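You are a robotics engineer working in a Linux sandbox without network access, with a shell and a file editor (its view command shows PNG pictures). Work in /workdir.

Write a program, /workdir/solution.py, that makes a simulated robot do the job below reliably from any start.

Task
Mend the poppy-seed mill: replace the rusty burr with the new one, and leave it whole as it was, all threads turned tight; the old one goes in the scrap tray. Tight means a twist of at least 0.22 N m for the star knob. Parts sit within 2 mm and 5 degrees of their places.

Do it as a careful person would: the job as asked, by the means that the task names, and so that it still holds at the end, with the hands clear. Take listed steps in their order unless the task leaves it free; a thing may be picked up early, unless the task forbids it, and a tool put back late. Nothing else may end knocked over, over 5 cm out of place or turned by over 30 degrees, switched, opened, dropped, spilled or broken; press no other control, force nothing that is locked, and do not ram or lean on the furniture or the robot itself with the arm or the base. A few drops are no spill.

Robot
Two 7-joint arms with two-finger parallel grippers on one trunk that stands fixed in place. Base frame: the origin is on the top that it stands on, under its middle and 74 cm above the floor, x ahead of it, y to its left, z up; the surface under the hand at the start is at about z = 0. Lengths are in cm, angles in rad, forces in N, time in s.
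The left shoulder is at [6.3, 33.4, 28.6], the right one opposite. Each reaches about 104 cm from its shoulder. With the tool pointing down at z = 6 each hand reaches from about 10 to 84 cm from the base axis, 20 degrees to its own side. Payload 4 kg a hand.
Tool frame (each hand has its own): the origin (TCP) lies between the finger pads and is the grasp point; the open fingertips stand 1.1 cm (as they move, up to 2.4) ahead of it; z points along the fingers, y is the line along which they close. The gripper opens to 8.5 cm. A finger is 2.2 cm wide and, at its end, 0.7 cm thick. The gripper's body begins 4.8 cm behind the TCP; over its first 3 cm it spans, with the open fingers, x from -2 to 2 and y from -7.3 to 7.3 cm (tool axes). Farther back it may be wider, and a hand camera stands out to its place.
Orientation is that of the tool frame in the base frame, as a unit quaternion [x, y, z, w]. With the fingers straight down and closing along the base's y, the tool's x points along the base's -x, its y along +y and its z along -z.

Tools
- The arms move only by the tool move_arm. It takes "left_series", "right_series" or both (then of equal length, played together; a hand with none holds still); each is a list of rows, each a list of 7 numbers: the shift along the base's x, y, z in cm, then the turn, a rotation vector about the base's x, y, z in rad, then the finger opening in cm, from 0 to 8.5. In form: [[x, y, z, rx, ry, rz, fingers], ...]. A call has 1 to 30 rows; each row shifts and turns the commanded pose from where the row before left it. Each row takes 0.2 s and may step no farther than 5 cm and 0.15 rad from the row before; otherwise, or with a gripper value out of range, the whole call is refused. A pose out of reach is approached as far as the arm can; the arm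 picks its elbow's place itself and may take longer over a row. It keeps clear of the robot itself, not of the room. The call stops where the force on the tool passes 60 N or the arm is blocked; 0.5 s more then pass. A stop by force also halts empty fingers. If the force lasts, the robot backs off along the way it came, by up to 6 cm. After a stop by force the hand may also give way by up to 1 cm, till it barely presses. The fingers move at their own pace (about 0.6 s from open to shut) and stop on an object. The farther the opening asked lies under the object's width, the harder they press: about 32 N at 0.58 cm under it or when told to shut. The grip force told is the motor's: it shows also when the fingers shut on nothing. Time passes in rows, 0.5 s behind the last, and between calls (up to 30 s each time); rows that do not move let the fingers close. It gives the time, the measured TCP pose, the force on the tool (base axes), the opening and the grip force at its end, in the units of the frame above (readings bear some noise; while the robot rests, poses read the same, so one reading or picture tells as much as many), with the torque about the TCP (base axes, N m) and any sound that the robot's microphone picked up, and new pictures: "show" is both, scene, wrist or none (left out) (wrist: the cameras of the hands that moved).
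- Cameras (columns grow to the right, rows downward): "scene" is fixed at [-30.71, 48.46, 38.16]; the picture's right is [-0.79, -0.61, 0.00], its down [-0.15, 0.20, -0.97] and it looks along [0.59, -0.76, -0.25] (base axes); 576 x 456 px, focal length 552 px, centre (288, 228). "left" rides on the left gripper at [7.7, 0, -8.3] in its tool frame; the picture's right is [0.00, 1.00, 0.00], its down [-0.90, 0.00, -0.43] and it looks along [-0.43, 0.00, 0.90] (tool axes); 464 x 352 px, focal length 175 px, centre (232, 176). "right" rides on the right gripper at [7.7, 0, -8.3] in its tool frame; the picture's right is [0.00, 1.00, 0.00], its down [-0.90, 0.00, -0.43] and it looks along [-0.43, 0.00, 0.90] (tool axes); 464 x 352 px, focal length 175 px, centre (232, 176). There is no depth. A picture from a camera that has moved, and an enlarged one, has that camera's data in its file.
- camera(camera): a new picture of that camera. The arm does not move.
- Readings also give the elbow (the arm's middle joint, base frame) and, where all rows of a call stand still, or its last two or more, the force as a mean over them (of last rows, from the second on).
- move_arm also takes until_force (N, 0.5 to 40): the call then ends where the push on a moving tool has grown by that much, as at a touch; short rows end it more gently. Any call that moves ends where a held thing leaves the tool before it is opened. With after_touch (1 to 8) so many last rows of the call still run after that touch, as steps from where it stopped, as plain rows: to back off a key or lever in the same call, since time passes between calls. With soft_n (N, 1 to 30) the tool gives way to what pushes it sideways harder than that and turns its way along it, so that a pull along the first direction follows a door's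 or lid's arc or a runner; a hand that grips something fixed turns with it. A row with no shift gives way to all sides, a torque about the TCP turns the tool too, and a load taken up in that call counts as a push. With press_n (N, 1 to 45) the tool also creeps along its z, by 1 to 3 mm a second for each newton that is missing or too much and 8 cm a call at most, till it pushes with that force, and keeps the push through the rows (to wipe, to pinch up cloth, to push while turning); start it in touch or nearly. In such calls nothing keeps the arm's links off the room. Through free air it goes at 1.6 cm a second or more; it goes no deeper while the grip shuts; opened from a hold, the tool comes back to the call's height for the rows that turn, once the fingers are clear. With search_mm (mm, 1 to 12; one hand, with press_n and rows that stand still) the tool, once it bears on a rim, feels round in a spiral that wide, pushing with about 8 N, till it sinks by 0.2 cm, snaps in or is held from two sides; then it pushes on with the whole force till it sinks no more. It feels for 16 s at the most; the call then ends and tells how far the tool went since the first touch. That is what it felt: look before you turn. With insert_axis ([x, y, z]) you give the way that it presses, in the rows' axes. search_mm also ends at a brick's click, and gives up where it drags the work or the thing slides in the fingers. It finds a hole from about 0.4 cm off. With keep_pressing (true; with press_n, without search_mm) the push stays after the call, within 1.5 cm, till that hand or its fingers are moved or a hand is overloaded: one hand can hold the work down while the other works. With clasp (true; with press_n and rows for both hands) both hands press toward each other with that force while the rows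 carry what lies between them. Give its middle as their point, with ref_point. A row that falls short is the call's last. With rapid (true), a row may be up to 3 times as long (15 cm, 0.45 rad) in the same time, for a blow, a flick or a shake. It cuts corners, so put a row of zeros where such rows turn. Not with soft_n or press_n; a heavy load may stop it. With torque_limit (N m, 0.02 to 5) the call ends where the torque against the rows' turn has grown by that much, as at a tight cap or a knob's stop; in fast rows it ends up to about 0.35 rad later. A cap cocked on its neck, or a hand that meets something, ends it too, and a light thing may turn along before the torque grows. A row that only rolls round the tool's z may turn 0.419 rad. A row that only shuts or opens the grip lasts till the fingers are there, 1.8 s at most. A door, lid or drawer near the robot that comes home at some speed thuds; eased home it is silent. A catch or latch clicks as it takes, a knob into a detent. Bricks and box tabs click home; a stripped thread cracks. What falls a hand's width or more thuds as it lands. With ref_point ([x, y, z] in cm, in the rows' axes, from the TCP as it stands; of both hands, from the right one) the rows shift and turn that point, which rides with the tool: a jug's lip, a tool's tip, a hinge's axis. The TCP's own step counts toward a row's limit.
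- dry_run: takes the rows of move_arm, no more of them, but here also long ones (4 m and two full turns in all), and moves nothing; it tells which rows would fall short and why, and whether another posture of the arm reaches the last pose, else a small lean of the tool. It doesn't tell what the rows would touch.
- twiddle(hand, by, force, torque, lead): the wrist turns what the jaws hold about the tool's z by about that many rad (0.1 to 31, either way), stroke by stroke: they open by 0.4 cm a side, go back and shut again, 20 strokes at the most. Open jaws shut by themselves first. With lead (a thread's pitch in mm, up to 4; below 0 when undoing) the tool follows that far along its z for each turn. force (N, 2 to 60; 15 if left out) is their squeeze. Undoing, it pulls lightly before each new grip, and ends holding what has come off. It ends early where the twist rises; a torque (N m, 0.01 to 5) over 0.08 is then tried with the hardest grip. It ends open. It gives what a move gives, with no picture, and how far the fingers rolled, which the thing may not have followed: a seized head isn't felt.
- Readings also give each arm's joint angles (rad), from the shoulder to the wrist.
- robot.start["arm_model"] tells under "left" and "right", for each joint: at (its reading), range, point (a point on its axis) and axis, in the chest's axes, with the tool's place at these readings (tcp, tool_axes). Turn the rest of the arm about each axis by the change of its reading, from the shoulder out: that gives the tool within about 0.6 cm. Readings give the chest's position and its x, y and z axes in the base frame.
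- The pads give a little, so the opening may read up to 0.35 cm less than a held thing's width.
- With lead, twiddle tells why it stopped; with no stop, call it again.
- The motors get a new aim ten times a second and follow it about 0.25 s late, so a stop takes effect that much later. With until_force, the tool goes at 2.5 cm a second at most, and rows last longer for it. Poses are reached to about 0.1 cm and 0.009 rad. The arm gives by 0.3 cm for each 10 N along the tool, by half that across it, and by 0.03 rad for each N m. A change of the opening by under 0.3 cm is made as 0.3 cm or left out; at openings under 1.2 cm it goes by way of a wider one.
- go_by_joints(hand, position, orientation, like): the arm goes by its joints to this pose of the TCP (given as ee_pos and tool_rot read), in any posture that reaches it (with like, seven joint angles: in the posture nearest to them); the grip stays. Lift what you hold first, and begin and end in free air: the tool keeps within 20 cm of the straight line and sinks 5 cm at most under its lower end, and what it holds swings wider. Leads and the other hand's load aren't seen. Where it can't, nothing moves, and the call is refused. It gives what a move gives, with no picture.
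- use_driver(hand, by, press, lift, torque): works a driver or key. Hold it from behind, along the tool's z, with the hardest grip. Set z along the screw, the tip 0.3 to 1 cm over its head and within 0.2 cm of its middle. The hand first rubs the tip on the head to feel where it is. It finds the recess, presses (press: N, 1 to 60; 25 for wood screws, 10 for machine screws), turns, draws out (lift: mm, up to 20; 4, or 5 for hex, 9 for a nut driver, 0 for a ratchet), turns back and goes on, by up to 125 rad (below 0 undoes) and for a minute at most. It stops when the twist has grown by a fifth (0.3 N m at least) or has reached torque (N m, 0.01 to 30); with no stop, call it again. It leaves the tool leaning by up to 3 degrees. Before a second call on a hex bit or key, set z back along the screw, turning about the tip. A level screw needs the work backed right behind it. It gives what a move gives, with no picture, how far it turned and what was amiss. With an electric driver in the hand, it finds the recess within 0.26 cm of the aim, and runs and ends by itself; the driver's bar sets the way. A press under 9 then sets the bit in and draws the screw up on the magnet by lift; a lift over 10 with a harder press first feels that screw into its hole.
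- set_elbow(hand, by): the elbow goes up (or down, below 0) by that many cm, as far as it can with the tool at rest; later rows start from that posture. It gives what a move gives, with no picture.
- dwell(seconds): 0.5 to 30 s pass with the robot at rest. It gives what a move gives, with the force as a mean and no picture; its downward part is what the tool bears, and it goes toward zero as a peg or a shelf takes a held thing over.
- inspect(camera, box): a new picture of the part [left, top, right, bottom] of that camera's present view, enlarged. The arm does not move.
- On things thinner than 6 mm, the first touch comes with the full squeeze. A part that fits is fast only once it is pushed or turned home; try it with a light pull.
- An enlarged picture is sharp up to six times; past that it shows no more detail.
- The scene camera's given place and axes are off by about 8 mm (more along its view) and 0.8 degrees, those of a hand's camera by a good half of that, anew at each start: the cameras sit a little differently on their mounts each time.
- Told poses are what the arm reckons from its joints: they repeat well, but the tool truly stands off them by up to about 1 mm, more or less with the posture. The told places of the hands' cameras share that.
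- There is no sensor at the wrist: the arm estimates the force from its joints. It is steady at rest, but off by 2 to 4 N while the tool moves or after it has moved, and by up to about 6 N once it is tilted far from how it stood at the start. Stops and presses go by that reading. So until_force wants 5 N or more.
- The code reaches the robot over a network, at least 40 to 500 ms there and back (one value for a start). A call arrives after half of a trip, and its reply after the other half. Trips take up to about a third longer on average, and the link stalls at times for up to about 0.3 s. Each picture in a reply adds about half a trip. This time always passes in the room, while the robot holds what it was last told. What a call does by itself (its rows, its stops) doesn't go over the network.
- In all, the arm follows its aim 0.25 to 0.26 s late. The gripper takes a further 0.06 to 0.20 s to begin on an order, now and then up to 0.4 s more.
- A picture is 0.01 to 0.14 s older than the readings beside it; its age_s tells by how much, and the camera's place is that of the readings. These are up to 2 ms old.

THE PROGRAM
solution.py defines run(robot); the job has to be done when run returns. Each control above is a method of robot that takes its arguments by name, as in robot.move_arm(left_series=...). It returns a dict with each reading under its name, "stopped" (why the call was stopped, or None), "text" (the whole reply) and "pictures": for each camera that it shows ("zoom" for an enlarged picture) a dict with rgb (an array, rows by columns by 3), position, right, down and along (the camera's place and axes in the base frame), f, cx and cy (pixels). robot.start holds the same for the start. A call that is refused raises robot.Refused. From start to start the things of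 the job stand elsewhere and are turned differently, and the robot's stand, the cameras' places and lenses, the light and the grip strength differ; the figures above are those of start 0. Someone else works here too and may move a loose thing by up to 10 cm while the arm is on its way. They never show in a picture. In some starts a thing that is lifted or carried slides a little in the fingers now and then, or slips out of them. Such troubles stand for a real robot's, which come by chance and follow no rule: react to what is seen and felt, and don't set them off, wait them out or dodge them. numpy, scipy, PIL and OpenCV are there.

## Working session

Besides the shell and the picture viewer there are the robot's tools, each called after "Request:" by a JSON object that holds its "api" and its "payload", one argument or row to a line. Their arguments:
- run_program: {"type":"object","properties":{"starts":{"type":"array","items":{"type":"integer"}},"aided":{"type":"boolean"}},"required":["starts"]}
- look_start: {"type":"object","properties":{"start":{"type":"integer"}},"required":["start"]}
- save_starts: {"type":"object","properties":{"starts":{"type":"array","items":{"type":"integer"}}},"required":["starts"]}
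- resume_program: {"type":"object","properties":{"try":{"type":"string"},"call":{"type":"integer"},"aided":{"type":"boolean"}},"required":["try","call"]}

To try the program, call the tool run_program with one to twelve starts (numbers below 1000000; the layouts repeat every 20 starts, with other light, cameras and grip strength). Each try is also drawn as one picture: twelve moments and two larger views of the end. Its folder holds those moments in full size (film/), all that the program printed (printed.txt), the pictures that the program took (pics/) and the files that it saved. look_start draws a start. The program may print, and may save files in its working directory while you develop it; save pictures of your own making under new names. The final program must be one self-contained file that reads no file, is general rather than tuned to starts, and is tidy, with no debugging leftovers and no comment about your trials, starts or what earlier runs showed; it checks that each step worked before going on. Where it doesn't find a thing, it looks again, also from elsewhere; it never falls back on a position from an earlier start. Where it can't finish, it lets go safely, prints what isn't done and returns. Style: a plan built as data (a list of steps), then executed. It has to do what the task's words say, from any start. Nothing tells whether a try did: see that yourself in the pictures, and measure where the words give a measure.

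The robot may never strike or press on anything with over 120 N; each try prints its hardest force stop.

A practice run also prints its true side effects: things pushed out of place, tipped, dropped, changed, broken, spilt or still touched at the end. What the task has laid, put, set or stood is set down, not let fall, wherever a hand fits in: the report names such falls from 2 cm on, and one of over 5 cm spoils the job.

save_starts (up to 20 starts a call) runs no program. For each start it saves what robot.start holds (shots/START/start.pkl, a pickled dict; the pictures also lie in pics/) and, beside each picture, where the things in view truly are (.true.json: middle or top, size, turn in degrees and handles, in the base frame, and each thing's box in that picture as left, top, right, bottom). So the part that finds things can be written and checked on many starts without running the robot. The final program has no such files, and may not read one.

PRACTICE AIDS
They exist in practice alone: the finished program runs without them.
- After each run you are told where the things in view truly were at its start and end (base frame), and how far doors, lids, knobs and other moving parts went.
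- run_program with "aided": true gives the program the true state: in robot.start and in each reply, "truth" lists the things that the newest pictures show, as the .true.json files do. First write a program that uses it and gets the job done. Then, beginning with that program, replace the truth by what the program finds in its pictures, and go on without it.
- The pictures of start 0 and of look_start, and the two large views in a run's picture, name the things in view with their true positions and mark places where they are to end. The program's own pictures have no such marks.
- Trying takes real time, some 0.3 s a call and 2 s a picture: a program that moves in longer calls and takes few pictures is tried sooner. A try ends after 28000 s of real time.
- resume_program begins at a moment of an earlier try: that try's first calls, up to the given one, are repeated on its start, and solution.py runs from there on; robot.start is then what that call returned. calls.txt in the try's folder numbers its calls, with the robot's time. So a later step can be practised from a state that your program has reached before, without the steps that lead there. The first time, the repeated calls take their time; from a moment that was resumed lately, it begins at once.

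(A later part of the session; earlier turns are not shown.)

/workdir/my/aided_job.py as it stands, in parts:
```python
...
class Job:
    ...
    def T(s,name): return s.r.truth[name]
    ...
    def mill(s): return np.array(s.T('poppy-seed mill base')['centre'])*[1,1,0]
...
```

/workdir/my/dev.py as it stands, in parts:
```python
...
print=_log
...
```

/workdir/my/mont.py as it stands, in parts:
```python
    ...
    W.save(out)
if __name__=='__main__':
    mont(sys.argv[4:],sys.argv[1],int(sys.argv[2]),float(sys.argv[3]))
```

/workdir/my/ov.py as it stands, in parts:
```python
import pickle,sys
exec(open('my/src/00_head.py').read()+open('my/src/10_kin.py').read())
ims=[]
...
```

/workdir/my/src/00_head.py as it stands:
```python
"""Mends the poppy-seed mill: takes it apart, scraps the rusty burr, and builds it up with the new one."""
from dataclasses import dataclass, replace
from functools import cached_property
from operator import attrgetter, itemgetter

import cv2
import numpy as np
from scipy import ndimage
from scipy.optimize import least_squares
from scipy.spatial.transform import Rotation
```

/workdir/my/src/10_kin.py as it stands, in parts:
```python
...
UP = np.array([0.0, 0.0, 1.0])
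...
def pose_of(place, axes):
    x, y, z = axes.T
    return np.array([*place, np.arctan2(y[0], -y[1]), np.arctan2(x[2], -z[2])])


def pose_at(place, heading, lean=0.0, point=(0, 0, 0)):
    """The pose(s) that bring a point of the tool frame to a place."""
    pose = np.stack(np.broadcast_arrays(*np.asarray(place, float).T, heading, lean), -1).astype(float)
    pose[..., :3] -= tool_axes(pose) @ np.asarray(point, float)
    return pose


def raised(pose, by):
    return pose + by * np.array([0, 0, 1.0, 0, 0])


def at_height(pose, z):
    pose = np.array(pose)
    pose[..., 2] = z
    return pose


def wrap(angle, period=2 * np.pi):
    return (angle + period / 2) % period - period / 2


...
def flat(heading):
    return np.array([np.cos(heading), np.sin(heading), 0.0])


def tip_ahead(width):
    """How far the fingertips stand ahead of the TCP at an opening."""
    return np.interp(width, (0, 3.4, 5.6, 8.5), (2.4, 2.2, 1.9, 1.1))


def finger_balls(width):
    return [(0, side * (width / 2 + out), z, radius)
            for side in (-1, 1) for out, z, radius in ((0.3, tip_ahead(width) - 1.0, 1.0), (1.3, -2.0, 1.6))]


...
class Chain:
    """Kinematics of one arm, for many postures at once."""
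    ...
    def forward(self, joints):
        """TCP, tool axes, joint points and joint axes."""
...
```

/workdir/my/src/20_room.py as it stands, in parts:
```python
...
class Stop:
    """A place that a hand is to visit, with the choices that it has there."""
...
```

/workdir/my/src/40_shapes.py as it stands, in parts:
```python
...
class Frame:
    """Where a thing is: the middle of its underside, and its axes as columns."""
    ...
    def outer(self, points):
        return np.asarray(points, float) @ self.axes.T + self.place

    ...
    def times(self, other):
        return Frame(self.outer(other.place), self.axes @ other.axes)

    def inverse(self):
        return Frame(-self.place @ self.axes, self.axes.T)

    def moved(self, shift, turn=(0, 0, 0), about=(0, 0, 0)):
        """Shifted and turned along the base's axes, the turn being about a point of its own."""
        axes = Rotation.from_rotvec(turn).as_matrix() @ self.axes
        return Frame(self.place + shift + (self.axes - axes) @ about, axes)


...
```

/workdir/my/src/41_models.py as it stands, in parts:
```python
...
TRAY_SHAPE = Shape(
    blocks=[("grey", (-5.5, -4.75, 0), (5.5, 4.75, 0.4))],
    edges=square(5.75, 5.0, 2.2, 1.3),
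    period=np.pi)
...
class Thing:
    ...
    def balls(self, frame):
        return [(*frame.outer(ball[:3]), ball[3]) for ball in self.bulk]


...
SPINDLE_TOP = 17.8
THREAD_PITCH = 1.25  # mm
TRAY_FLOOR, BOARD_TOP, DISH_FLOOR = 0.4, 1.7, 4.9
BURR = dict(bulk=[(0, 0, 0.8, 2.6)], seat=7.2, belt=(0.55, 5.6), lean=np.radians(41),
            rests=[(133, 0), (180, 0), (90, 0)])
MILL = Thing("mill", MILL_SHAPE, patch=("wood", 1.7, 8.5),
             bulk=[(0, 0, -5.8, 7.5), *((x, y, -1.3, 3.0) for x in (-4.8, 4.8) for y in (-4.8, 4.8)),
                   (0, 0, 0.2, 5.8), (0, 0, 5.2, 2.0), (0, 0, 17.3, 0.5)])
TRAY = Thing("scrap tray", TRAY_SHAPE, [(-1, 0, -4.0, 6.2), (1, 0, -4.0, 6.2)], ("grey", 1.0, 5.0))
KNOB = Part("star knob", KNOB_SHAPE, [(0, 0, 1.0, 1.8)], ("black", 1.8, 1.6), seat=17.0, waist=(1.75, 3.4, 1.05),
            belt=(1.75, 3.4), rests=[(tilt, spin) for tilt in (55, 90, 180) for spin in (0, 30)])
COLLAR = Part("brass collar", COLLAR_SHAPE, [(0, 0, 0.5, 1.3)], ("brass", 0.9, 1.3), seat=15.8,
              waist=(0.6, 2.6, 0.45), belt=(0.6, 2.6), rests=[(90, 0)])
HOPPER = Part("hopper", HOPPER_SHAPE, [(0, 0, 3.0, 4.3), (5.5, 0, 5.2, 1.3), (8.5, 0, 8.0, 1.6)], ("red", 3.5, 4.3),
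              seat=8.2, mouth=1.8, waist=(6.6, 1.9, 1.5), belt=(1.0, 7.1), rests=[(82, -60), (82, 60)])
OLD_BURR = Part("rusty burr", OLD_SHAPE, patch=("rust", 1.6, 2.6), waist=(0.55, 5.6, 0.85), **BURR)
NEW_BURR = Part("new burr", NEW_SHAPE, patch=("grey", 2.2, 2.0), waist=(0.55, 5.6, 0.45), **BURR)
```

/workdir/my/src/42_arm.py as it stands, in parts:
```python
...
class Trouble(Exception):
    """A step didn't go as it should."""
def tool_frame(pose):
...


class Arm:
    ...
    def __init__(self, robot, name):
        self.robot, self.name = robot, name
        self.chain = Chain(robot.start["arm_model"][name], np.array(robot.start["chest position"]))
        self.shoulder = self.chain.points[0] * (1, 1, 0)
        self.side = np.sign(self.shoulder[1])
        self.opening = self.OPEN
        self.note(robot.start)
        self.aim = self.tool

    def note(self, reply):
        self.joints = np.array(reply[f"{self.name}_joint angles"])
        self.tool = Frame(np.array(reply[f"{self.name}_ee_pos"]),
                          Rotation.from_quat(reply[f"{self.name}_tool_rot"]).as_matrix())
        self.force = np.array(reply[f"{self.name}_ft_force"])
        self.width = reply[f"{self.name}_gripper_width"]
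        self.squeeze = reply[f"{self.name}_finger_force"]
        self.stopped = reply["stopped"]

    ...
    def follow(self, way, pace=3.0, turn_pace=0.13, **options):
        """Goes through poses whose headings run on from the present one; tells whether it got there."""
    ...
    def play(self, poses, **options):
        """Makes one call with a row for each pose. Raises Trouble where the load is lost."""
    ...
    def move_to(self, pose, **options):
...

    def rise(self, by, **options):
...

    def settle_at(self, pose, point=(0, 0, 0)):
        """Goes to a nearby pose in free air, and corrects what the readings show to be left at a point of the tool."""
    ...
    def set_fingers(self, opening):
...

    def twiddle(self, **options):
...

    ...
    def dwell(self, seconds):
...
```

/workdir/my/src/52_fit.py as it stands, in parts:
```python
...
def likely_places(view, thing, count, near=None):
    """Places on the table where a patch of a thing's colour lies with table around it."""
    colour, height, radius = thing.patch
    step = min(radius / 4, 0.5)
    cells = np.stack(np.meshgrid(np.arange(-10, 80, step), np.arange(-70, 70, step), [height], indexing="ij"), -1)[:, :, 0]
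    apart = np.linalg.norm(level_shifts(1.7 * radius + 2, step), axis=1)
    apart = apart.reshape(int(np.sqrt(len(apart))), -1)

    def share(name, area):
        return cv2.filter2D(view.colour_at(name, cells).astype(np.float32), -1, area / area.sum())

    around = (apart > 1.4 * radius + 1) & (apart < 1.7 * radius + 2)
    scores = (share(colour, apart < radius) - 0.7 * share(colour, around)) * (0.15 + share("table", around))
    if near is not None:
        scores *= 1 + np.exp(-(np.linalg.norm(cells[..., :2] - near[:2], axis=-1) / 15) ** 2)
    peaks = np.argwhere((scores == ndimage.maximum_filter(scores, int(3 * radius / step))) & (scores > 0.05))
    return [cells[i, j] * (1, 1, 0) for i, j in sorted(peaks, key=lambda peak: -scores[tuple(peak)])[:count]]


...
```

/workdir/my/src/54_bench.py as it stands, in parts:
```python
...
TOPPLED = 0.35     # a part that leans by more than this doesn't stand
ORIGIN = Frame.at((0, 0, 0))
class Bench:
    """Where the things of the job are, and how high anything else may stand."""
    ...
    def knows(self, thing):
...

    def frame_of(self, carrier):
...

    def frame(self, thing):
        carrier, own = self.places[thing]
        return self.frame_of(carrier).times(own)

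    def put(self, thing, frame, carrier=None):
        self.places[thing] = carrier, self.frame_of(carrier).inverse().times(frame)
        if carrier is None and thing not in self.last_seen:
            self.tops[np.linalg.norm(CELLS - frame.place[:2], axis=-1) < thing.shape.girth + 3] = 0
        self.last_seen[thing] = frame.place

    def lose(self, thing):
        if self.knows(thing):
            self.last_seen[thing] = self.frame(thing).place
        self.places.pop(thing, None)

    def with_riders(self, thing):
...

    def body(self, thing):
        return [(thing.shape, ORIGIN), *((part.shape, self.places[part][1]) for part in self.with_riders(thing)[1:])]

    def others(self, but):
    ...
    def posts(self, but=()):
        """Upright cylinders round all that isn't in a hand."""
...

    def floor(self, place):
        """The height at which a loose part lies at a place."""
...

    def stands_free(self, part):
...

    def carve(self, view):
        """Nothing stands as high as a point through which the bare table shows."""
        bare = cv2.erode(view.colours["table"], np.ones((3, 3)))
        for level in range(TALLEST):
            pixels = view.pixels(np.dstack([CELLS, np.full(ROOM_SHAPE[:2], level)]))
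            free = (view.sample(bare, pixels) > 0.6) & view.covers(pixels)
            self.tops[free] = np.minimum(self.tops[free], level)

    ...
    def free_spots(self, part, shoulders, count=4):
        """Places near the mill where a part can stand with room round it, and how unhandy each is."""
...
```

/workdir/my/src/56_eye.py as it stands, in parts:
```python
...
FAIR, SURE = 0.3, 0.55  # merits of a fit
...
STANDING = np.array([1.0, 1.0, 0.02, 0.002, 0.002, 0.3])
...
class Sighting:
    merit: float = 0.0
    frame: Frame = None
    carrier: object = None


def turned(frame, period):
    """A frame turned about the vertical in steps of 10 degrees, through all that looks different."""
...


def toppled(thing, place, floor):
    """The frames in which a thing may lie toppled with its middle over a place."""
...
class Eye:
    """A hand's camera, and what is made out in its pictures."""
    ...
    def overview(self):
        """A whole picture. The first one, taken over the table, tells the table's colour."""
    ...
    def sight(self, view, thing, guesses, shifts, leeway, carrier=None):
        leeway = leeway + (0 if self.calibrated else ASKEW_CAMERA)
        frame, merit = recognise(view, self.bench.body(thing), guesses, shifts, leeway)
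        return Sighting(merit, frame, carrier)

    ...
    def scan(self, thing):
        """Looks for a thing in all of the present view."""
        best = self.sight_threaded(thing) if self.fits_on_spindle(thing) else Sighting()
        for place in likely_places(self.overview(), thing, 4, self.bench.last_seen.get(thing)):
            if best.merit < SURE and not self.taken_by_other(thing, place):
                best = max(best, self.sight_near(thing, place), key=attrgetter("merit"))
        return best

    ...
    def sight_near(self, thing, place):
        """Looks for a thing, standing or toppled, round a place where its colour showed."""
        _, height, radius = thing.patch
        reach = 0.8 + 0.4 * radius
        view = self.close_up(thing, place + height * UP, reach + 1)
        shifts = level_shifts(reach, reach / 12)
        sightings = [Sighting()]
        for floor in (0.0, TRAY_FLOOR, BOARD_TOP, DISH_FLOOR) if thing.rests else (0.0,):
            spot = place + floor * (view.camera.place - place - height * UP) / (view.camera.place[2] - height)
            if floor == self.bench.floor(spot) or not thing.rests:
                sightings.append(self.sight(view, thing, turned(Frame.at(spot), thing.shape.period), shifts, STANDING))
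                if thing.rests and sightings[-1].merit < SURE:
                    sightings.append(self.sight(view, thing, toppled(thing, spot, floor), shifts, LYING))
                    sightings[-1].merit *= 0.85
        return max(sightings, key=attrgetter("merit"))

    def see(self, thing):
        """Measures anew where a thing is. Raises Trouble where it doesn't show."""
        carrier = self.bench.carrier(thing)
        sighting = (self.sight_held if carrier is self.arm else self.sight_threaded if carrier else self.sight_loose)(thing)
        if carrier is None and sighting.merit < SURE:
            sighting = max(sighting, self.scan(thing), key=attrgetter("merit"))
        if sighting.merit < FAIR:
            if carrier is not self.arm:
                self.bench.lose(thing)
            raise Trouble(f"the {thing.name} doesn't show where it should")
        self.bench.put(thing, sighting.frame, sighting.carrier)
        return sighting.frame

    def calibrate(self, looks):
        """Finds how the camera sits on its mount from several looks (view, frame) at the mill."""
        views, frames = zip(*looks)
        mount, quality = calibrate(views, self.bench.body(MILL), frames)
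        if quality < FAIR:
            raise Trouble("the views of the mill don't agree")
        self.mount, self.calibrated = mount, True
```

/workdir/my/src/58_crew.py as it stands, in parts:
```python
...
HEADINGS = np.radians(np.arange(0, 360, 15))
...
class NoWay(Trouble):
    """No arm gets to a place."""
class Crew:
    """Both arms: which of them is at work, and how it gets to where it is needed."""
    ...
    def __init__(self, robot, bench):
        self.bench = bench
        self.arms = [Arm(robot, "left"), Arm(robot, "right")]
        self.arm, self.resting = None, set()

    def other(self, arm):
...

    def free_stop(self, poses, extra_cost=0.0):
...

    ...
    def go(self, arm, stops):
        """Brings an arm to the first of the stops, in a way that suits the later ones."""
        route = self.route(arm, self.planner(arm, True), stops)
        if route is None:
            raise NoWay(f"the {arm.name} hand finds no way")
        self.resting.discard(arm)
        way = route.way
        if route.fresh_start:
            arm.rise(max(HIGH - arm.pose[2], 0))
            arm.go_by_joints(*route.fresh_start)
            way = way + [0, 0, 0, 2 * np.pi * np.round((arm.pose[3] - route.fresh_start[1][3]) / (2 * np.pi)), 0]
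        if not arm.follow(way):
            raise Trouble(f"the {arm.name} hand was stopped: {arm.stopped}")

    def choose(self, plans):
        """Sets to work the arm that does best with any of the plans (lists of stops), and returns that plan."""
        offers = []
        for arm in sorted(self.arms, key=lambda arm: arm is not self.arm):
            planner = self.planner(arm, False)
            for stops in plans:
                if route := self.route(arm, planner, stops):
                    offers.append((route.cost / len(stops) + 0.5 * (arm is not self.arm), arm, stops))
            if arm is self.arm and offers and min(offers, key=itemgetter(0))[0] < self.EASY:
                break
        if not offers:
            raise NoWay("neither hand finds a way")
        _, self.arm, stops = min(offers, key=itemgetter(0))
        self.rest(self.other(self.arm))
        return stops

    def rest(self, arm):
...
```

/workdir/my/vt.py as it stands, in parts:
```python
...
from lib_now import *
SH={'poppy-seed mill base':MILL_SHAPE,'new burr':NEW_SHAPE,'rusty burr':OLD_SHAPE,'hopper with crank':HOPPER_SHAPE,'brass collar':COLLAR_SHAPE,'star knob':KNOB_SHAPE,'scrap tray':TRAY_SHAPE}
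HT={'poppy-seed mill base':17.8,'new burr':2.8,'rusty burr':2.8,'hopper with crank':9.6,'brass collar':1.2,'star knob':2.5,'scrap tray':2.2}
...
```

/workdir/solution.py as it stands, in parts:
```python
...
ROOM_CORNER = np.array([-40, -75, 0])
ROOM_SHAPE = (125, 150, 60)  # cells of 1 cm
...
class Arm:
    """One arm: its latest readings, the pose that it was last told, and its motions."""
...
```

```bash
cd /workdir/my/src; python3 - <<'E'
def sub(f,a,b,n=1):
    s=open(f).read(); assert a in s,(f,a); open(f,'w').write(s.replace(a,b,n))
sub('54_bench.py','''        self.places[thing] = carrier, self.frame_of(carrier).inverse().times(frame)
        if carrier is None and thing not in self.last_seen:
            self.tops[np.linalg.norm(CELLS - frame.place[:2], axis=-1) < thing.shape.girth + 3] = 0
        self.last_seen[thing] = frame.place

    def lose(self, thing):
        if self.knows(thing):
            self.last_seen[thing] = self.frame(thing).place
        self.places.pop(thing, None)
''','''        if carrier is None:
            self.tops[np.linalg.norm(CELLS - frame.place[:2], axis=-1) < 1.3 * thing.patch[2] + 2.5] = 0
            if frame.tilt < TOPPLED:
                frame = Frame.at((*frame.place[:2], self.floor(frame.place) * isinstance(thing, Part)), frame.heading)
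        self.places[thing] = carrier, self.frame_of(carrier).inverse().times(frame)

    def lose(self, thing):
        if self.knows(thing):
            self.last_seen[thing] = self.frame(thing)
        self.places.pop(thing, None)

    def whereabouts(self, thing):
        """Where a thing is or was last, if it has ever been seen."""
        return self.frame(thing) if self.knows(thing) else self.last_seen.get(thing)
''')
sub('54_bench.py','''    def body(self, thing):
        return [(thing.shape, ORIGIN), *((part.shape, self.places[part][1]) for part in self.with_riders(thing)[1:])]
''','''    def body(self, thing):
        return [(thing.shape, ORIGIN), *((part.shape, self.own_frame(part)) for part in self.with_riders(thing)[1:])]
''')
sub('54_bench.py','''    def frame(self, thing):
        carrier, own = self.places[thing]
        return self.frame_of(carrier).times(own)
''','''    def own_frame(self, thing):
        """Where a thing is on its carrier."""
        return self.places[thing][1]

    def frame(self, thing):
        return self.frame_of(self.carrier(thing)).times(self.own_frame(thing))
''')
sub('41_models.py','''TRAY = Thing("scrap tray", TRAY_SHAPE, [(-1, 0, -4.0, 6.2), (1, 0, -4.0, 6.2)], ("grey", 1.0, 5.0))''',
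'''TRAY = Thing("scrap tray", TRAY_SHAPE, patch=("grey", 1.0, 5.0),
             bulk=[(x, y, 1.6, 0.6) for wall in TRAY_SHAPE.edges for x, y, _ in wall[1::5]])''')
sub('41_models.py','BURR = dict(bulk=[(0, 0, 0.8, 2.6)], seat=7.2, belt=(0.55, 5.6), lean=np.radians(41),\n','BURR = dict(bulk=[(0, 0, 0.8, 2.6)], seat=7.2, waist=(0.55, 5.6, 0.85), belt=(0.55, 5.6), lean=np.radians(41),\n')
sub('41_models.py',' waist=(0.55, 5.6, 0.85), **BURR',' **BURR')
sub('41_models.py',' waist=(0.55, 5.6, 0.45), **BURR',' **BURR')
sub('56_eye.py','''    carrier: object = None
''','''    carrier: object = None
    view: View = None
''')
sub('56_eye.py','return Sighting(merit, frame, carrier)','return Sighting(merit, frame, carrier, view)')
sub('56_eye.py','''        for place in likely_places(self.overview(), thing, 4, self.bench.last_seen.get(thing)):''','''        for place in likely_places(self.overview(), thing, 4, self.bench.whereabouts(thing)):''')
sub('52_fit.py','cells[..., :2] - near[:2]','cells[..., :2] - near.place[:2]')
sub('56_eye.py','''        sightings = [Sighting()]
''','''        heading = (self.bench.whereabouts(thing) or ORIGIN).heading - thing.shape.period / 2
        sightings = [Sighting()]
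''')
sub('56_eye.py','''                sightings.append(self.sight(view, thing, turned(Frame.at(spot), thing.shape.period), shifts, STANDING))
''','''                guesses = turned(Frame.at(spot, heading), thing.shape.period)
                sightings.append(self.sight(view, thing, guesses, shifts, STANDING))
''')
sub('56_eye.py','''        self.bench.put(thing, sighting.frame, sighting.carrier)
        return sighting.frame

    def calibrate(self, looks):
        """Finds how the camera sits on its mount from several looks (view, frame) at the mill."""
        views, frames = zip(*looks)
        mount, quality = calibrate(views, self.bench.body(MILL), frames)
''','''        self.bench.put(thing, sighting.frame, sighting.carrier)
        return sighting

    def calibrate(self, sightings):
        """Finds how the camera sits on its mount from several sightings of the mill."""
        if len(sightings) < 2:
            raise Trouble("there are too few views of the mill")
        mount, quality = calibrate([s.view for s in sightings], self.bench.body(MILL), [s.frame for s in sightings])
''')
sub('58_crew.py','''        self.arm, self.resting = None, set()
''','''        self.arm, self.resting = self.arms[0], set()
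        self.free_height = 0.0
''')
sub('58_crew.py','''        self.resting.discard(arm)
''','''        self.resting.discard(arm)
        self.free_height = 0.0
''')
sub('58_crew.py','''{arm.stopped}")

''','''{arm.stopped}")
        self.free_height = way[-1, 2] if arm is self.arm else 0.0

    def back_out(self, **options):
        """Raises the hand at work to the height from which it came down; tells whether it got there."""
        by = self.free_height - self.arm.pose[2]
        return by < 0.1 or self.arm.rise(by, **options)

''')
sub('58_crew.py','''0.5 * (arm is not self.arm), arm, stops))
            if arm is self.arm and offers''','''0.5 * (arm in self.resting), arm, stops))
            if self.other(arm) in self.resting and offers''')
E
cat > 60_job.py <<'E'


# ---------------------------------------------------------------- taking hold of a part
# A grip is the frame of a part in the tool frame.

LEAN_RANGE = np.radians([-28, 57])  # beyond these the hand's body would meet the table
HOVER = 7.0                         # how far over the table a part is carried to or from it
OVER_SPINDLE = SPINDLE_TOP + 3.0    # and the height of its underside on the way to or from the spindle


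def grip_width(part, frame):
    return (part.waist if frame.tilt < TOPPLED else part.belt)[1]


def grip_poses(part, frame, threaded):
    """The ways to take a part as it lies: poses that give the same grip, and what is against that grip."""
    if frame.tilt < TOPPLED:
        height, width, below = part.waist
        lowest = frame.outer(height * UP) - UP * (below if threaded else min(below, height - 0.1))
        if part is HOPPER:
            ways = [([frame.heading + turn], 0.0, 0.0) for turn in (0, np.pi)]
        else:
            ways = [(HEADINGS, part.lean, 0.0)] + [(HEADINGS, 0.0, 1.0)] * (part.lean > 0 and not threaded)
        return [(pose_at(lowest, headings, lean, (-1.1 * (lean > 0), 0, tip_ahead(width))), cost)
                for headings, lean, cost in ways]
    height, width = part.belt
    ahead = np.arctan2(*frame.axes[1::-1, 2]) + (HEADINGS if frame.tilt > np.pi - TOPPLED else np.zeros(1))
    ways = [(ahead, LEAN_RANGE[0], 0.0), (ahead, 0.0, 1.5), (ahead + np.pi, 0.5, 2.0), (ahead + np.pi, 0.0, 4.0)]
    ways += [(ahead + np.pi, LEAN_RANGE[1], 0.5)] * (part is not HOPPER)
    return [(pose_at(frame.outer(height * UP), headings, lean, (0, 0, tip_ahead(width) - 0.6)), cost)
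            for headings, lean, cost in ways]


def upright_lean(grip):
    """The lean of the hand at which a part stands upright, or as nearly so as can be."""
    return np.clip(np.arctan2(grip.axes[0, 2], -grip.axes[2, 2]), *LEAN_RANGE)


def resting_poses(part, grip, places, headings):
    """The poses in which a part stands on these places."""
    lean = upright_lean(grip)
    middle = grip.outer(part.shape.middle * UP)
    depth = ((middle - grip.outer(part.shape.skin)) @ (np.sin(lean), 0, -np.cos(lean))).max()
    return pose_at(places + depth * UP, headings, lean, middle)


# ---------------------------------------------------------------- the job

TIGHT = 0.4  # N m, with a good margin over what is asked
DOWN = [0, 0, -1]


class Job:
    """The steps of the job. Each looks first where things are, so that it can be begun again after a mishap."""

    ATTEMPTS = 6
    CALIBRATION_LOOKS = ((-2.0, 0.0, 27), (0.0, 0.0, 25), (2.0, 0.0, 27), (0.7, 0.72, 25))  # heading, lean, height

    def __init__(self, robot):
        self.mishaps = (Trouble, robot.Refused)
        self.bench = Bench()
        self.crew = Crew(robot, self.bench)
        self.eyes = {arm: Eye(arm, self.bench) for arm in self.crew.arms}
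        self.crank_heading = 0.0  # on the mill's board

    @property
    def arm(self):
        return self.crew.arm

    @property
    def eye(self):
        return self.eyes[self.arm]

    def carry_out(self, step):
        """Tries a step till it is done; tells whether it is."""
        for _ in range(self.ATTEMPTS):
            try:
                step.action(self, *step.things)
                return True
            except self.mishaps as mishap:
                print(f"{step.words}: {mishap}")
                self.free_hand()
        return False

    def free_hand(self):
        """Leaves the hand at work empty and in free air, with what it held set down."""
        load = self.bench.with_riders(self.arm)[1:]
        with suppress(*self.mishaps):
            if self.arm.holds and load and self.bench.knows(MILL) and self.crew.back_out(pace=0.5, until_force=10):
                self.set_down(load[0], self.over_table)
        with suppress(*self.mishaps):
            if self.arm.holds:
                self.crew.free_height = max(self.crew.free_height, self.arm.pose[2])
                self.arm.rise(-self.arm.pose[2], pace=0.4, until_force=6)
        for part in self.bench.with_riders(self.arm)[1:]:
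            self.bench.lose(part)
        with suppress(*self.mishaps):
            if self.arm.opening == 0:
                self.arm.set_fingers(min(max(self.arm.width, 4.0) + 1.6, Arm.OPEN))
                self.arm.dwell(2.0)
            self.crew.back_out(pace=1.0)

    # -- looking

    def look_down_on(self, place):
        self.arm.opening = Arm.OPEN
        poses = [pose_at(place * (1, 1, 0) + height * UP, HEADINGS[::2], 0.35, self.eye.offset.place) for height in (38, 48)]
        stops = self.crew.choose([[self.crew.free_stop(np.concatenate(poses), np.repeat([0, 1.0], len(poses[0])))]])
        self.crew.go(self.arm, stops)

    def viewpoints(self, thing):
        """Yields cameras to search with: those that are over the table, then one hand's at place after place."""
        last = self.bench.whereabouts(thing)
        if last is None:
            yield from (eye for arm, eye in self.eyes.items() if arm not in self.crew.resting)
        near = [] if last is None else [last.place + 13 * flat(k * 2 * np.pi / 3) * (k > 0) for k in range(4)]
        for place in near + [np.array([x, y, 0]) for y in (0, -22, 22, -44, 44) for x in (18, 42)]:
            with suppress(NoWay):
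                self.look_down_on(place)
                yield self.eye

    def locate(self, thing):
        """Searches for a thing whose place isn't known; the longer it takes, the less clear a sighting will do."""
        if self.bench.carrier(thing) is MILL:
            thing = MILL
        if self.bench.knows(thing):
            return
        best = Sighting()
        for looks, eye in enumerate(self.viewpoints(thing)):
            best = max(best, eye.scan(thing), key=attrgetter("merit"))
            if best.merit > max(SURE - 0.08 * looks, FAIR):
                self.bench.put(thing, best.frame, best.carrier)
                return
        raise Trouble(f"the {thing.name} can't be found")

    def calibrate(self):
        """Looks at the mill from all sides to learn how the camera of the hand at work sits on its mount."""
        sightings, swing = [], np.linspace(-0.9, 0.9, 7)
        self.arm.opening = Arm.OPEN
        for turn, lean, height in self.CALIBRATION_LOOKS:
            place = self.bench.frame(MILL).place
            headings = np.arctan2(*(place - self.arm.shoulder)[1::-1]) + turn + swing
            with suppress(NoWay):
                self.crew.go(self.arm, [self.crew.free_stop(pose_at(place + height * UP, headings, lean), abs(swing))])
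                self.eye.overview()
                sightings.append(self.eye.see(MILL))
        self.eye.calibrate(sightings)
        self.eye.see(MILL)

    # -- where a part can be brought

    def loaded_stop(self, part, grip, poses, among=(), extra_cost=0.0):
        tips = finger_balls(part.waist[1]) + part.balls(grip)
        return Stop(np.stack(poses, 1), tips, self.bench.posts([part]), self.bench.posts([part, *among]), extra_cost)

    def over_table(self, part, grip):
        spots, costs = self.bench.free_spots(part, [arm.shoulder for arm in self.crew.arms])
        headings = HEADINGS[::2]
        poses = resting_poses(part, grip, np.repeat(spots, len(headings), 0), np.tile(headings, len(spots)))
        return self.loaded_stop(part, grip, [raised(poses, HOVER), poses], extra_cost=np.repeat(costs, len(headings)))

    def over_tray(self, part, grip):
        poses = resting_poses(part, grip, self.bench.frame(TRAY).outer(TRAY_FLOOR * UP), HEADINGS)
        return self.loaded_stop(part, grip, [raised(poses, HOVER), poses])

    def over_spindle(self, part, grip):
        if abs(upright_lean(grip) - part.lean) > 0.25:
            raise NoWay(f"the {part.name} can't go on the spindle in this grip")
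        headings = self.threading_heading(part, grip, HEADINGS)
        turns = {NEW_BURR: (0, -0.35, 0.85), KNOB: (0, -3.0)}.get(part, (0,))
        poses = [self.spindle_pose(grip, part.seat, headings + turn) for turn in turns]
        return self.loaded_stop(part, grip, [self.spindle_pose(grip, OVER_SPINDLE, headings), *poses],
                                among=self.bench.with_riders(MILL))

    def threading_heading(self, part, grip, any_headings):
        """The hopper goes back with its crank where it was; for the other parts any heading will do."""
        if part is not HOPPER:
            return any_headings
        crank = tool_frame(np.array([0, 0, 0, 0, upright_lean(grip)])).times(grip).heading
        return np.full(np.shape(any_headings), self.bench.frame(MILL).heading + self.crank_heading - crank)

    def spindle_pose(self, grip, height, heading):
        return pose_at(self.bench.frame(MILL).outer(height * UP), heading, upright_lean(grip), grip.place)

    # -- handling a part

    def reach_for(self, part, destination=None):
        """Brings open fingers round a part, in a way that lets the hand go on to a destination."""
        self.locate(MILL)
        self.locate(part)
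        stops = self.crew.choose(list(self.plans_for(part, destination)))
        if not self.eye.calibrated:
            self.calibrate()
        self.arm.opening = min(grip_width(part, self.bench.frame(part)) + 2.1, Arm.OPEN)
        self.crew.go(self.arm, stops)
        threaded = self.bench.carrier(part) is MILL
        if threaded:
            self.eye.see(MILL)
        pose = self.aim_at(part, within=2.5)
        if not (self.arm.move_to(at_height(pose, self.arm.pose[2])) and self.arm.move_to(pose, pace=0.5, until_force=12)):
            raise Trouble(f"the fingers meet something on the way down to the {part.name}")
        self.arm.settle_at(pose if threaded else self.aim_at(part, within=0.8))

    def plans_for(self, part, destination):
        frame, threaded = self.bench.frame(part), self.bench.carrier(part) is MILL
        lift = OVER_SPINDLE - frame.place[2] if threaded else HOVER
        work_posts = self.bench.posts(self.bench.with_riders(MILL) if threaded else [part])
        tips = finger_balls(grip_width(part, frame) + 1.5)
        for poses, cost in grip_poses(part, frame, threaded):
            stops = [Stop(np.stack([raised(poses, lift), poses, raised(poses, lift)], 1), tips, self.bench.posts(),
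                          work_posts, cost)]
            with suppress(NoWay):
                yield stops + [destination(part, tool_frame(poses[0]).inverse().times(frame))] if destination else stops

    def aim_at(self, part, within):
        """Looks at a part, and gives the pose for taking it that is most like the hand's present one."""
        self.eye.see(part)
        ways = grip_poses(part, self.bench.frame(part), self.bench.carrier(part) is MILL)
        offsets = np.concatenate([poses for poses, _ in ways]) - self.arm.pose
        offsets[:, 3] = wrap(offsets[:, 3])
        offset = offsets[np.abs(offsets[:, 3:]).sum(1).argmin()]
        if np.hypot(*offset[:2]) > within or np.abs(offset[3:]).sum() > 0.35:
            raise Trouble(f"the {part.name} has moved")
        return self.arm.pose + offset

    def take(self, part, destination):
        self.reach_for(part, destination)
        frame, screwed = self.bench.frame(part), part is KNOB and self.bench.carrier(part) is MILL
        grip = self.arm.tool.inverse().times(frame)
        if screwed:
            self.unscrew()
        else:
            self.arm.set_fingers(0)
        if not self.arm.holds or abs(self.arm.width - grip_width(part, frame)) > 0.6:
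            raise Trouble(f"the fingers didn't shut on the {part.name}")
        self.bench.put(part, self.arm.tool.times(grip), self.arm)
        if not self.crew.back_out(pace=0.5, until_force=15):
            raise Trouble(f"the {part.name} doesn't lift off")

    def unscrew(self):
        effort = dict(force=20)
        for _ in range(8):
            self.arm.twiddle(by=-31, lead=-THREAD_PITCH, **effort)
            if "come off" in (self.arm.stopped or ""):
                return
            if self.arm.stopped:
                effort = dict(force=45, torque=2 * TIGHT)
        raise Trouble("the star knob doesn't come off")

    def bring(self, part, destination, landmark=None):
        """Carries a part to a destination, following the landmark that it depends on if that has moved."""
        for _ in range(3):
            self.crew.go(self.arm, [destination(part, self.bench.own_frame(part))])
            expected = landmark and self.bench.frame(landmark).place
            self.eye.see(part)
            if not landmark or np.hypot(*(self.eye.see(landmark).frame.place - expected)[:2]) < 2.0:
                return
        raise Trouble(f"the {landmark.name} keeps moving")

    def set_down(self, part, destination, landmark=None):
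        self.bring(part, destination, landmark)
        place = self.bench.frame(part).outer(part.shape.middle * UP) if landmark is None else self.bench.frame(landmark).place
        place = np.array([*place[:2], self.bench.floor(place)])
        pose = resting_poses(part, self.bench.own_frame(part), place, self.arm.pose[3])
        self.arm.move_to(at_height(pose, self.arm.pose[2]))
        self.arm.move_to(raised(pose, 1.5), pace=0.5, until_force=8)
        if self.arm.move_to(raised(pose, -0.8), pace=0.15, until_force=6) or self.arm.tool.place[2] > pose[2] + 1.5:
            raise Trouble(f"the {part.name} doesn't touch down where it should")
        self.let_go(part, None)

    def let_go(self, part, carrier):
        """Opens the fingers, draws the hand back and looks how the part has been left."""
        self.bench.put(part, self.bench.frame(part), carrier)
        self.arm.set_fingers(min(self.arm.width + 1.5, Arm.OPEN))
        self.crew.back_out(pace=1.5)
        if carrier:
            self.eye.see(carrier)
        self.eye.see(part)

    # -- putting a part on the spindle

    def underside(self, part):
        return self.bench.frame(part).place[2]

    def lower(self, part, height, pace, force):
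        """Lowers a part's underside to a height; tells whether it got there without a touch."""
        gap = self.underside(part) - height
        return gap < 0.05 or self.arm.rise(-gap, pace=pace, until_force=force)

    def centre_over_spindle(self, part):
        for gap in (1.5, 0.5):
            grip = self.bench.own_frame(part)
            heading = self.threading_heading(part, grip, self.arm.pose[3])
            self.arm.settle_at(self.spindle_pose(grip, SPINDLE_TOP - part.mouth + gap, heading), grip.place)
            if gap > 1:
                self.eye.see(part)

    def slide_on(self, part):
        entry = SPINDLE_TOP - part.mouth
        if not self.lower(part, entry - 1.2, pace=0.15, force=6):
            self.arm.play(np.array([self.arm.pose] * 3), press_n=8, search_mm=3, insert_axis=DOWN)
            if self.underside(part) > entry - 0.4:
                raise Trouble(f"the {part.name} doesn't go over the spindle")
        self.lower(part, part.seat + 1.2, pace=0.4, force=10)
        self.touch_seat(part)

    def touch_seat(self, part):
        """Lowers a part till it bears; gives the hand's height there."""
        if self.lower(part, part.seat - 0.8, pace=0.1, force=6):
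            raise Trouble(f"nothing bears the {part.name} where it should sit")
        return self.arm.tool.place[2]

    def turn(self, part, by, **options):
        """Turns a part about its own axis."""
        grip, (*_, heading, lean) = self.bench.own_frame(part), self.arm.pose
        headings = heading + by * np.linspace(0, 1, 2 + int(abs(by) / 0.13))[1:]
        self.arm.follow(pose_at(self.arm.aim.outer(grip.place), headings, lean, grip.place), **options)

    def feel_for_hexagon(self, part):
        """Turns the burr, from a place where it rests on the hexagon, till it drops over it."""
        def rest_after(turn):
            self.arm.rise(0.8, pace=0.4)
            self.turn(part, turn)
            return self.touch_seat(part)

        first, way = self.arm.tool.place[2], 1
        level = rest_after(-0.32)
        if level < first - 0.18:
            level, way = rest_after(0.32), -1
        for _ in range(19):
            self.turn(part, 0.06 * way, turn_pace=0.03, press_n=6, insert_axis=DOWN)
            if self.arm.tool.place[2] < level - 0.2:
                self.turn(part, 0.05 * way, turn_pace=0.03, press_n=6, insert_axis=DOWN)
                return
            level = (level + self.arm.tool.place[2]) / 2
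        raise Trouble(f"the {part.name} doesn't drop over the hexagon")

    def start_thread(self, part):
        """Turns the knob on under a light push, and tries with a light pull that it has caught."""
        if self.lower(part, SPINDLE_TOP - 0.8, pace=0.1, force=5):
            raise Trouble(f"the {part.name} misses the spindle")
        for _ in range(3):
            self.turn(part, -1.0, press_n=6)
        before = self.arm.tool.place[2]
        self.arm.rise(0.5, pace=0.1)
        caught = self.arm.tool.place[2] < before + 0.15
        self.arm.rise(-0.3, pace=0.1)
        if not caught:
            raise Trouble(f"the {part.name} hasn't caught the thread")

    # -- the steps

    def survey(self):
        for arm in sorted(self.crew.arms, key=lambda arm: abs(arm.pose[1])):
            swing = np.linspace(-0.6, 0.6, 5)
            poses = pose_at((24, 21 * arm.side, 38), swing - arm.side * np.pi / 2, 0.26)
            self.crew.go(arm, [self.crew.free_stop(poses, 2 * abs(swing))])
        for eye in self.eyes.values():
            eye.overview()
        for thing in (MILL, TRAY, NEW_BURR):
            self.locate(thing)
        self.look_down_on(self.bench.frame(MILL).place)
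        for thing in (MILL, HOPPER, KNOB):
            self.eye.see(thing)
        self.crank_heading = self.bench.own_frame(HOPPER).heading

    def set_aside(self, part):
        self.locate(MILL)
        self.locate(part)
        if not self.bench.stands_free(part):
            self.shift(part)

    def shift(self, part):
        self.take(part, self.over_table)
        self.set_down(part, self.over_table)
        if not self.bench.stands_free(part):
            raise Trouble(f"the {part.name} doesn't stand on the table")

    def deliver(self, part, destination):
        """Takes a part for a destination, by way of a handier place if no hand can do both."""
        try:
            self.take(part, destination)
        except NoWay:
            self.shift(part)
            self.take(part, destination)

    def scrap(self, part):
        self.locate(TRAY)
        self.deliver(part, self.over_tray)
        self.set_down(part, self.over_tray, TRAY)
        if not self.bench.in_tray(part):
            raise Trouble(f"the {part.name} doesn't lie in the tray")

    def put_on(self, part):
        self.set_aside(part)
        self.deliver(part, self.over_spindle)
        self.bring(part, self.over_spindle, MILL)
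        self.centre_over_spindle(part)
        if part is KNOB:
            self.start_thread(part)
        else:
            self.slide_on(part)
            if part is NEW_BURR:
                self.feel_for_hexagon(part)
            self.eye.see(part)
            if self.underside(part) > part.seat + 0.3:
                raise Trouble(f"the {part.name} doesn't go down to its seat")
        self.let_go(part, MILL)

    def tighten(self, part):
        self.locate(part)
        if self.bench.carrier(part) is not MILL:
            self.put_on(part)
        self.reach_for(part)
        for _ in range(8):
            self.arm.twiddle(by=31, lead=THREAD_PITCH, force=20, torque=TIGHT)
            if self.arm.stopped:
                break
        verdict = self.arm.stopped or "it keeps turning"
        self.let_go(part, MILL)
        if "torque asked for" not in verdict:
            raise Trouble(verdict)
        if self.underside(part) > part.seat + 0.3:
            raise Trouble(f"the {part.name} binds before it is down")

    def check_scrap(self, part):
        self.locate(TRAY)
        self.look_down_on(self.bench.frame(TRAY).place)
        self.eye.see(TRAY)
        self.locate(part)
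        self.eye.see(part)
        if not self.bench.in_tray(part):
            self.scrap(part)

    def stand_back(self):
        for arm in self.crew.arms:
            self.crew.rest(arm)


@dataclass(frozen=True)
class Step:
    words: str
    action: callable
    things: tuple = ()


PLAN = [
    Step("find the mill, the scrap tray and the new burr", Job.survey),
    Step("unscrew the star knob and set it aside", Job.set_aside, (KNOB,)),
    Step("set the brass collar aside", Job.set_aside, (COLLAR,)),
    Step("set the hopper aside", Job.set_aside, (HOPPER,)),
    Step("lay the rusty burr in the scrap tray", Job.scrap, (OLD_BURR,)),
    Step("seat the new burr", Job.put_on, (NEW_BURR,)),
    Step("put the hopper back", Job.put_on, (HOPPER,)),
    Step("put the brass collar back", Job.put_on, (COLLAR,)),
    Step("start the star knob on its thread", Job.put_on, (KNOB,)),
    Step("turn the star knob tight", Job.tighten, (KNOB,)),
    Step("check that the rusty burr lies in the tray", Job.check_scrap, (OLD_BURR,)),
    Step("draw the hands clear", Job.stand_back),
]


def run(robot):
    job = Job(robot)
    for number, step in enumerate(PLAN):
        if not job.carry_out(step):
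            job.carry_out(PLAN[-1])
            print("Not done: " + "; ".join(undone.words for undone in PLAN[number:-1] or [step]))
            return
    print("The mill is mended.")
E
python3 - <<'E'
def sub(f,a,b,n=1):
    s=open(f).read(); assert a in s,(f,a); open(f,'w').write(s.replace(a,b,n))
sub('00_head.py','from dataclasses','from contextlib import suppress\nfrom dataclasses')
sub('54_bench.py','''    def carve(''','''    def in_tray(self, part):
        return self.carrier(part) is None and self.floor(self.frame(part).outer(part.shape.middle)) == TRAY_FLOOR

    def carve(''')
E
cd /workdir; cat my/src/*.py > /tmp/all.py; python3 -c "import sys; sys.path.insert(0,'/tmp'); import all" && wc /tmp/all.py
```

```text
 1679  9059 81014 /tmp/all.py
```

```bash
cd /workdir; cat > my/fake.py <<'E'
"""kinematic stand-in for the robot + truth stub for the eye: tests logic and planner on all layouts"""
import sys,glob,pickle,json,time,os
src=''.join(open(f).read() for f in sorted(glob.glob('/workdir/my/src/*.py')))
fn='/tmp/all_%d.py'%os.getpid(); open(fn,'w').write(src); exec(compile(src,fn,'exec'))
class Refused(Exception): pass
class Fake:
    Refused=Refused
    def __init__(s,n,seed=0,drop=None):
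        s.start=st=pickle.load(open(f'/workdir/shots/{n}/start.pkl','rb')); T={}
        for c in('scene','left','right'): T.update({t['name']:t for t in json.load(open(f'/workdir/shots/{n}/pics/000_{c}.true.json'))['things']})
        s.T=T; s.rng=np.random.default_rng(seed); s.drop=drop; s.carried=0
        s.ch={h:Chain(st['arm_model'][h],np.array(st['chest position'])) for h in('left','right')}
        s.q={h:np.array(st[h+'_joint angles']) for h in s.ch}
        s.tool={h:Frame(np.array(st[h+'_ee_pos']),Rotation.from_quat(st[h+'_tool_rot']).as_matrix()) for h in s.ch}
        s.w={h:8.5 for h in s.ch}; s.held=None; s.t=0; s.notes=[]; s.minmargin=9; s.gbj=0; s.used=set()
        fr=lambda t:Frame.at(np.array(t['centre'])*[1,1,0],np.radians(t['yaw']))
        M=fr(T['poppy-seed mill base'])
        tray=fr(T['scrap tray']) if 'scrap tray' in T else Frame.at(np.array(T['scrap']['top'])*[1,1,0],np.radians(T['scrap']['yaw']))
        s.F={MILL:M,TRAY:tray,NEW_BURR:fr(T['new burr'])}
        for p in(OLD_BURR,HOPPER,COLLAR,KNOB): s.F[p]=Frame.at(M.place+p.seat*UP,M.heading+np.radians(35))
        s.hex=s.rng.uniform(0,1); s.tw=0; s.caught=False
        h=np.zeros(ROOM_SHAPE[:2],int); L=T['leaflet']; d=CELLS-L['centre'][:2]; a=np.radians(L['yaw'])
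        h[(abs(d@[np.cos(a),np.sin(a)])<21.5)&(abs(d@[-np.sin(a),np.cos(a)])<10)]=27
        h[(abs(CELLS[...,0]-25)<8)&(CELLS[...,1]>26)&(CELLS[...,1]<60)]=4
        h[(CELLS[...,0]<-4)|(CELLS[...,0]>72)|(CELLS[...,1]<-58)]=27
        s.tops=h
    def reply(s,stopped=None):
        r={'stopped':stopped}
        for h in s.ch:
            r.update({h+'_joint angles':s.q[h].copy(),h+'_ee_pos':s.tool[h].place,h+'_tool_rot':Rotation.from_matrix(s.tool[h].axes).as_quat(),h+'_ft_force':[0,0,0],h+'_gripper_width':s.w[h],h+'_finger_force':32 if s.held and s.held[0]==h else 0})
        return r
    def onsp(s,f): return np.hypot(*(f.place-s.F[MILL].place)[:2])<0.6
    def floor(s,p,f):
        if s.onsp(f):
            if p is KNOB: return 17.8
            if p is NEW_BURR and abs(wrap(f.heading-s.hex,np.pi/3))>0.1 and s.F[p].place[2]>7.3: return 7.55
            return p.seat
        return 0.4 if np.hypot(*(f.place-s.F[TRAY].place)[:2])<4 else 0
    def fingers(s,h,o):
        if s.held and s.held[0]==h:
            if o>0:
                p=s.held[1]; f=s.F[p]; s.held=None; s.w[h]=o
                if 0.01<f.tilt<0.9: s.F[p]=Frame.at((*f.place[:2],0),f.heading)
                elif f.tilt>0.9: s.F[p]=[g for g in toppled(p,f.place,0) if abs(g.tilt-np.radians(p.rests[0][0] if p is HOPPER else 90))<.1][3]
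            return
        s.w[h]=o
        if o==0:
            c=[(np.linalg.norm(f.outer(p.waist[0]*UP if f.tilt<.3 else p.belt[0]*UP)-s.tool[h].outer((0,0,1.2))),p) for p,f in s.F.items() if isinstance(p,Part)]
            d,p=min(c,key=lambda x:x[0])
            if d<1.5: s.held=(h,p,s.tool[h].inverse().times(s.F[p])); s.w[h]=grip_width(p,s.F[p]); s.used.add(h)
    def setq(s,h,t):
        q,_=s.ch[h].step(s.q[h][None],pose_of(t.place,t.axes)[None]); q=q[0]; m=np.minimum(q-s.ch[h].low,s.ch[h].high-q)
        if m.min()<s.minmargin: s.minmargin=m.min(); s.minj=(h,int(m.argmin())+1,round(s.t))
        s.q[h]=q; s.tool[h]=t
    def move_arm(s,left_series=None,right_series=None,until_force=None,press_n=None,**k):
        h='left' if left_series else 'right'; rows=np.array(left_series or right_series); assert len(rows)<=30; s.t+=1
        for r in rows:
            assert np.linalg.norm(r[:3])<=5 and np.linalg.norm(r[3:6])<=0.15 and 0<=r[6]<=8.5,r
            s.t+=0.2; s.fingers(h,r[6]); t=s.tool[h].moved(r[:3]-(0.5*UP if press_n else 0),r[3:6]); stop=None
            if s.held and s.held[0]==h:
                _,p,g=s.held; f=t.times(g); low=f.outer(p.shape.skin)[:,2].min(); fl=s.floor(p,f)
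                if p is KNOB and press_n: s.caught=True
                if p is KNOB and s.caught: t=t.moved((fl-low)*UP)
                elif low<fl-0.01: t=t.moved((fl-low)*UP); stop='touch' if until_force else None
                s.F[p]=t.times(g); s.carried+=np.linalg.norm(r[:3])
                if s.drop and s.carried>s.drop and low>3:
                    s.drop=None; s.held=None; s.w[h]=0; stop='the held thing left the tool'
                    for _ in range(100):
                        xy=(f.place+s.rng.normal(0,8,3))*[1,1,0]
                        if all(np.hypot(*(xy-g.place)[:2])>q.patch[2]*1.2+p.patch[2] for q,g in s.F.items() if q is not p) and s.tops[tuple((xy[:2]-ROOM_CORNER[:2]).astype(int))]==0 and np.hypot(*xy[:2])>9: break
                    G=toppled(p,xy,0); s.F[p]=G[s.rng.integers(len(G))] if s.rng.random()<.8 else Frame.at(xy)
                    s.notes.append(('drop',p.name,xy.round().tolist(),round(np.degrees(s.F[p].tilt))))
            s.setq(h,t)
            if stop: return s.reply(stop)
        return s.reply()
    def twiddle(s,hand,by,**k):
        s.t+=55; s.tw+=1
        if s.tw%3: s.w[hand]=5.0; return s.reply()
        if by<0:
            s.F[KNOB]=s.F[KNOB].moved(0.8*UP); s.tool[hand]=s.tool[hand].moved(0.8*UP); s.fingers(hand,0); return s.reply('it has come off its thread and is still held')
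        s.F[KNOB]=Frame.at(s.F[MILL].place+17*UP); return s.reply('the twist at the wrist rose to the torque asked for')
    def go_by_joints(s,hand,position,orientation,like):
        s.t+=8; s.gbj+=1; s.q[hand]=np.array(like); s.tool[hand]=Frame(np.array(position),Rotation.from_quat(orientation).as_matrix())
        assert np.linalg.norm(s.ch[hand].forward(s.q[hand][None])[0][0]-position)<0.1
        return s.reply()
    def dwell(s,seconds): s.t+=seconds; return s.reply()
def _true(self,thing):
    R=self.arm.robot; f=R.F[thing]; R.t+=0.5
    c=self.arm if R.held and R.held[1] is thing else MILL if isinstance(thing,Part) and R.onsp(f) else None
    return Sighting(0.9,f,c)
def _over(self): self.bench.tops=np.minimum(self.bench.tops,self.arm.robot.tops)
Eye.sight_loose=Eye.sight_held=Eye.sight_threaded=Eye.scan=_true; Eye.overview=_over
def _cal(self,s): self.calibrated=True; self.arm.robot.notes.append(('cal',self.arm.name[0],len(s)))
Eye.calibrate=_cal
if __name__=='__main__':
    for a in sys.argv[1:]:
        n,_,seed=a.partition(':'); t0=time.time()
        R=Fake(int(n),int(seed or 0),np.random.default_rng(int(seed)+100*int(n)).uniform(10,350) if seed else None)
        out=[]; print=lambda *a: out.append(' '.join(map(str,a)))
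        run(R); del print
        print(a,'sim',round(R.t),'cpu',round(time.time()-t0),'gbj',R.gbj,'margin',round(R.minmargin,2),R.minj,R.notes,out,flush=True)
E
time python3 my/fake.py 6
```

```text
6 sim 701 cpu 17 gbj 0 margin 0.19 ('left', 6, 394) [('cal', 'l', 4)] ['The mill is mended.']
real	0m17.550s
user	0m17.407s
sys	0m0.344s
```

```bash
cd /workdir; export OMP_NUM_THREADS=1 OPENBLAS_NUM_THREADS=1; (python3 my/fake.py 0 1 2 3 4 5 7 8 9 10 > /tmp/f1.txt 2>&1 &  python3 my/fake.py 11 12 13 14 15 16 17 18 19 > /tmp/f2.txt 2>&1; wait); cat /tmp/f1.txt /tmp/f2.txt | cut -c1-420
```

```text
0 sim 710 cpu 17 gbj 0 margin 0.1 ('left', 6, 705) [('cal', 'l', 4)] ['The mill is mended.']
1 sim 703 cpu 18 gbj 0 margin 0.26 ('left', 6, 290) [('cal', 'l', 4)] ['The mill is mended.']
2 sim 707 cpu 17 gbj 0 margin 0.15 ('left', 6, 704) [('cal', 'l', 4)] ['The mill is mended.']
3 sim 687 cpu 15 gbj 0 margin 0.28 ('left', 4, 435) [('cal', 'l', 4)] ['The mill is mended.']
4 sim 691 cpu 17 gbj 0 margin 0.21 ('left', 6, 687) [('cal', 'l', 4)] ['The mill is mended.']
5 sim 710 cpu 18 gbj 0 margin 0.06 ('right', 6, 706) [('cal', 'r', 4)] ['The mill is mended.']
7 sim 696 cpu 18 gbj 0 margin 0.22 ('left', 6, 281) [('cal', 'l', 4)] ['The mill is mended.']
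8 sim 709 cpu 17 gbj 0 margin 0.12 ('left', 6, 704) [('cal', 'l', 4)] ['The mill is mended.']
9 sim 721 cpu 18 gbj 1 margin -0.09 ('left', 6, 710) [('cal', 'l', 4)] ['The mill is mended.']
10 sim 22 cpu 26 gbj 0 margin 0.36 ('right', 6, 5) [] ['unscrew the star knob and set it aside: neither hand finds a way', 'unscrew the star knob and set it aside: neither hand finds a way', 'unscrew the star knob and set it aside: neither hand finds a way', 'unscrew the star knob and set it aside: neither hand finds a way', 'unscrew the star knob and set it aside: neither hand finds a way', 'unscrew the star knob an
11 sim 696 cpu 17 gbj 0 margin 0.25 ('right', 6, 1) [('cal', 'r', 4)] ['The mill is mended.']
Traceback (most recent call last):
  File "/workdir/my/fake.py", line 98, in <module>
    R=Fake(int(n),int(seed or 0),np.random.default_rng(int(seed)+100*int(n)).uniform(10,350) if seed else None)
  File "/workdir/my/fake.py", line 22, in __init__
    h=np.zeros(ROOM_SHAPE[:2],int); L=T['leaflet']; d=CELLS-L['centre'][:2]; a=np.radians(L['yaw'])
                                      ~^^^^^^^^^^^
KeyError: 'leaflet'
```

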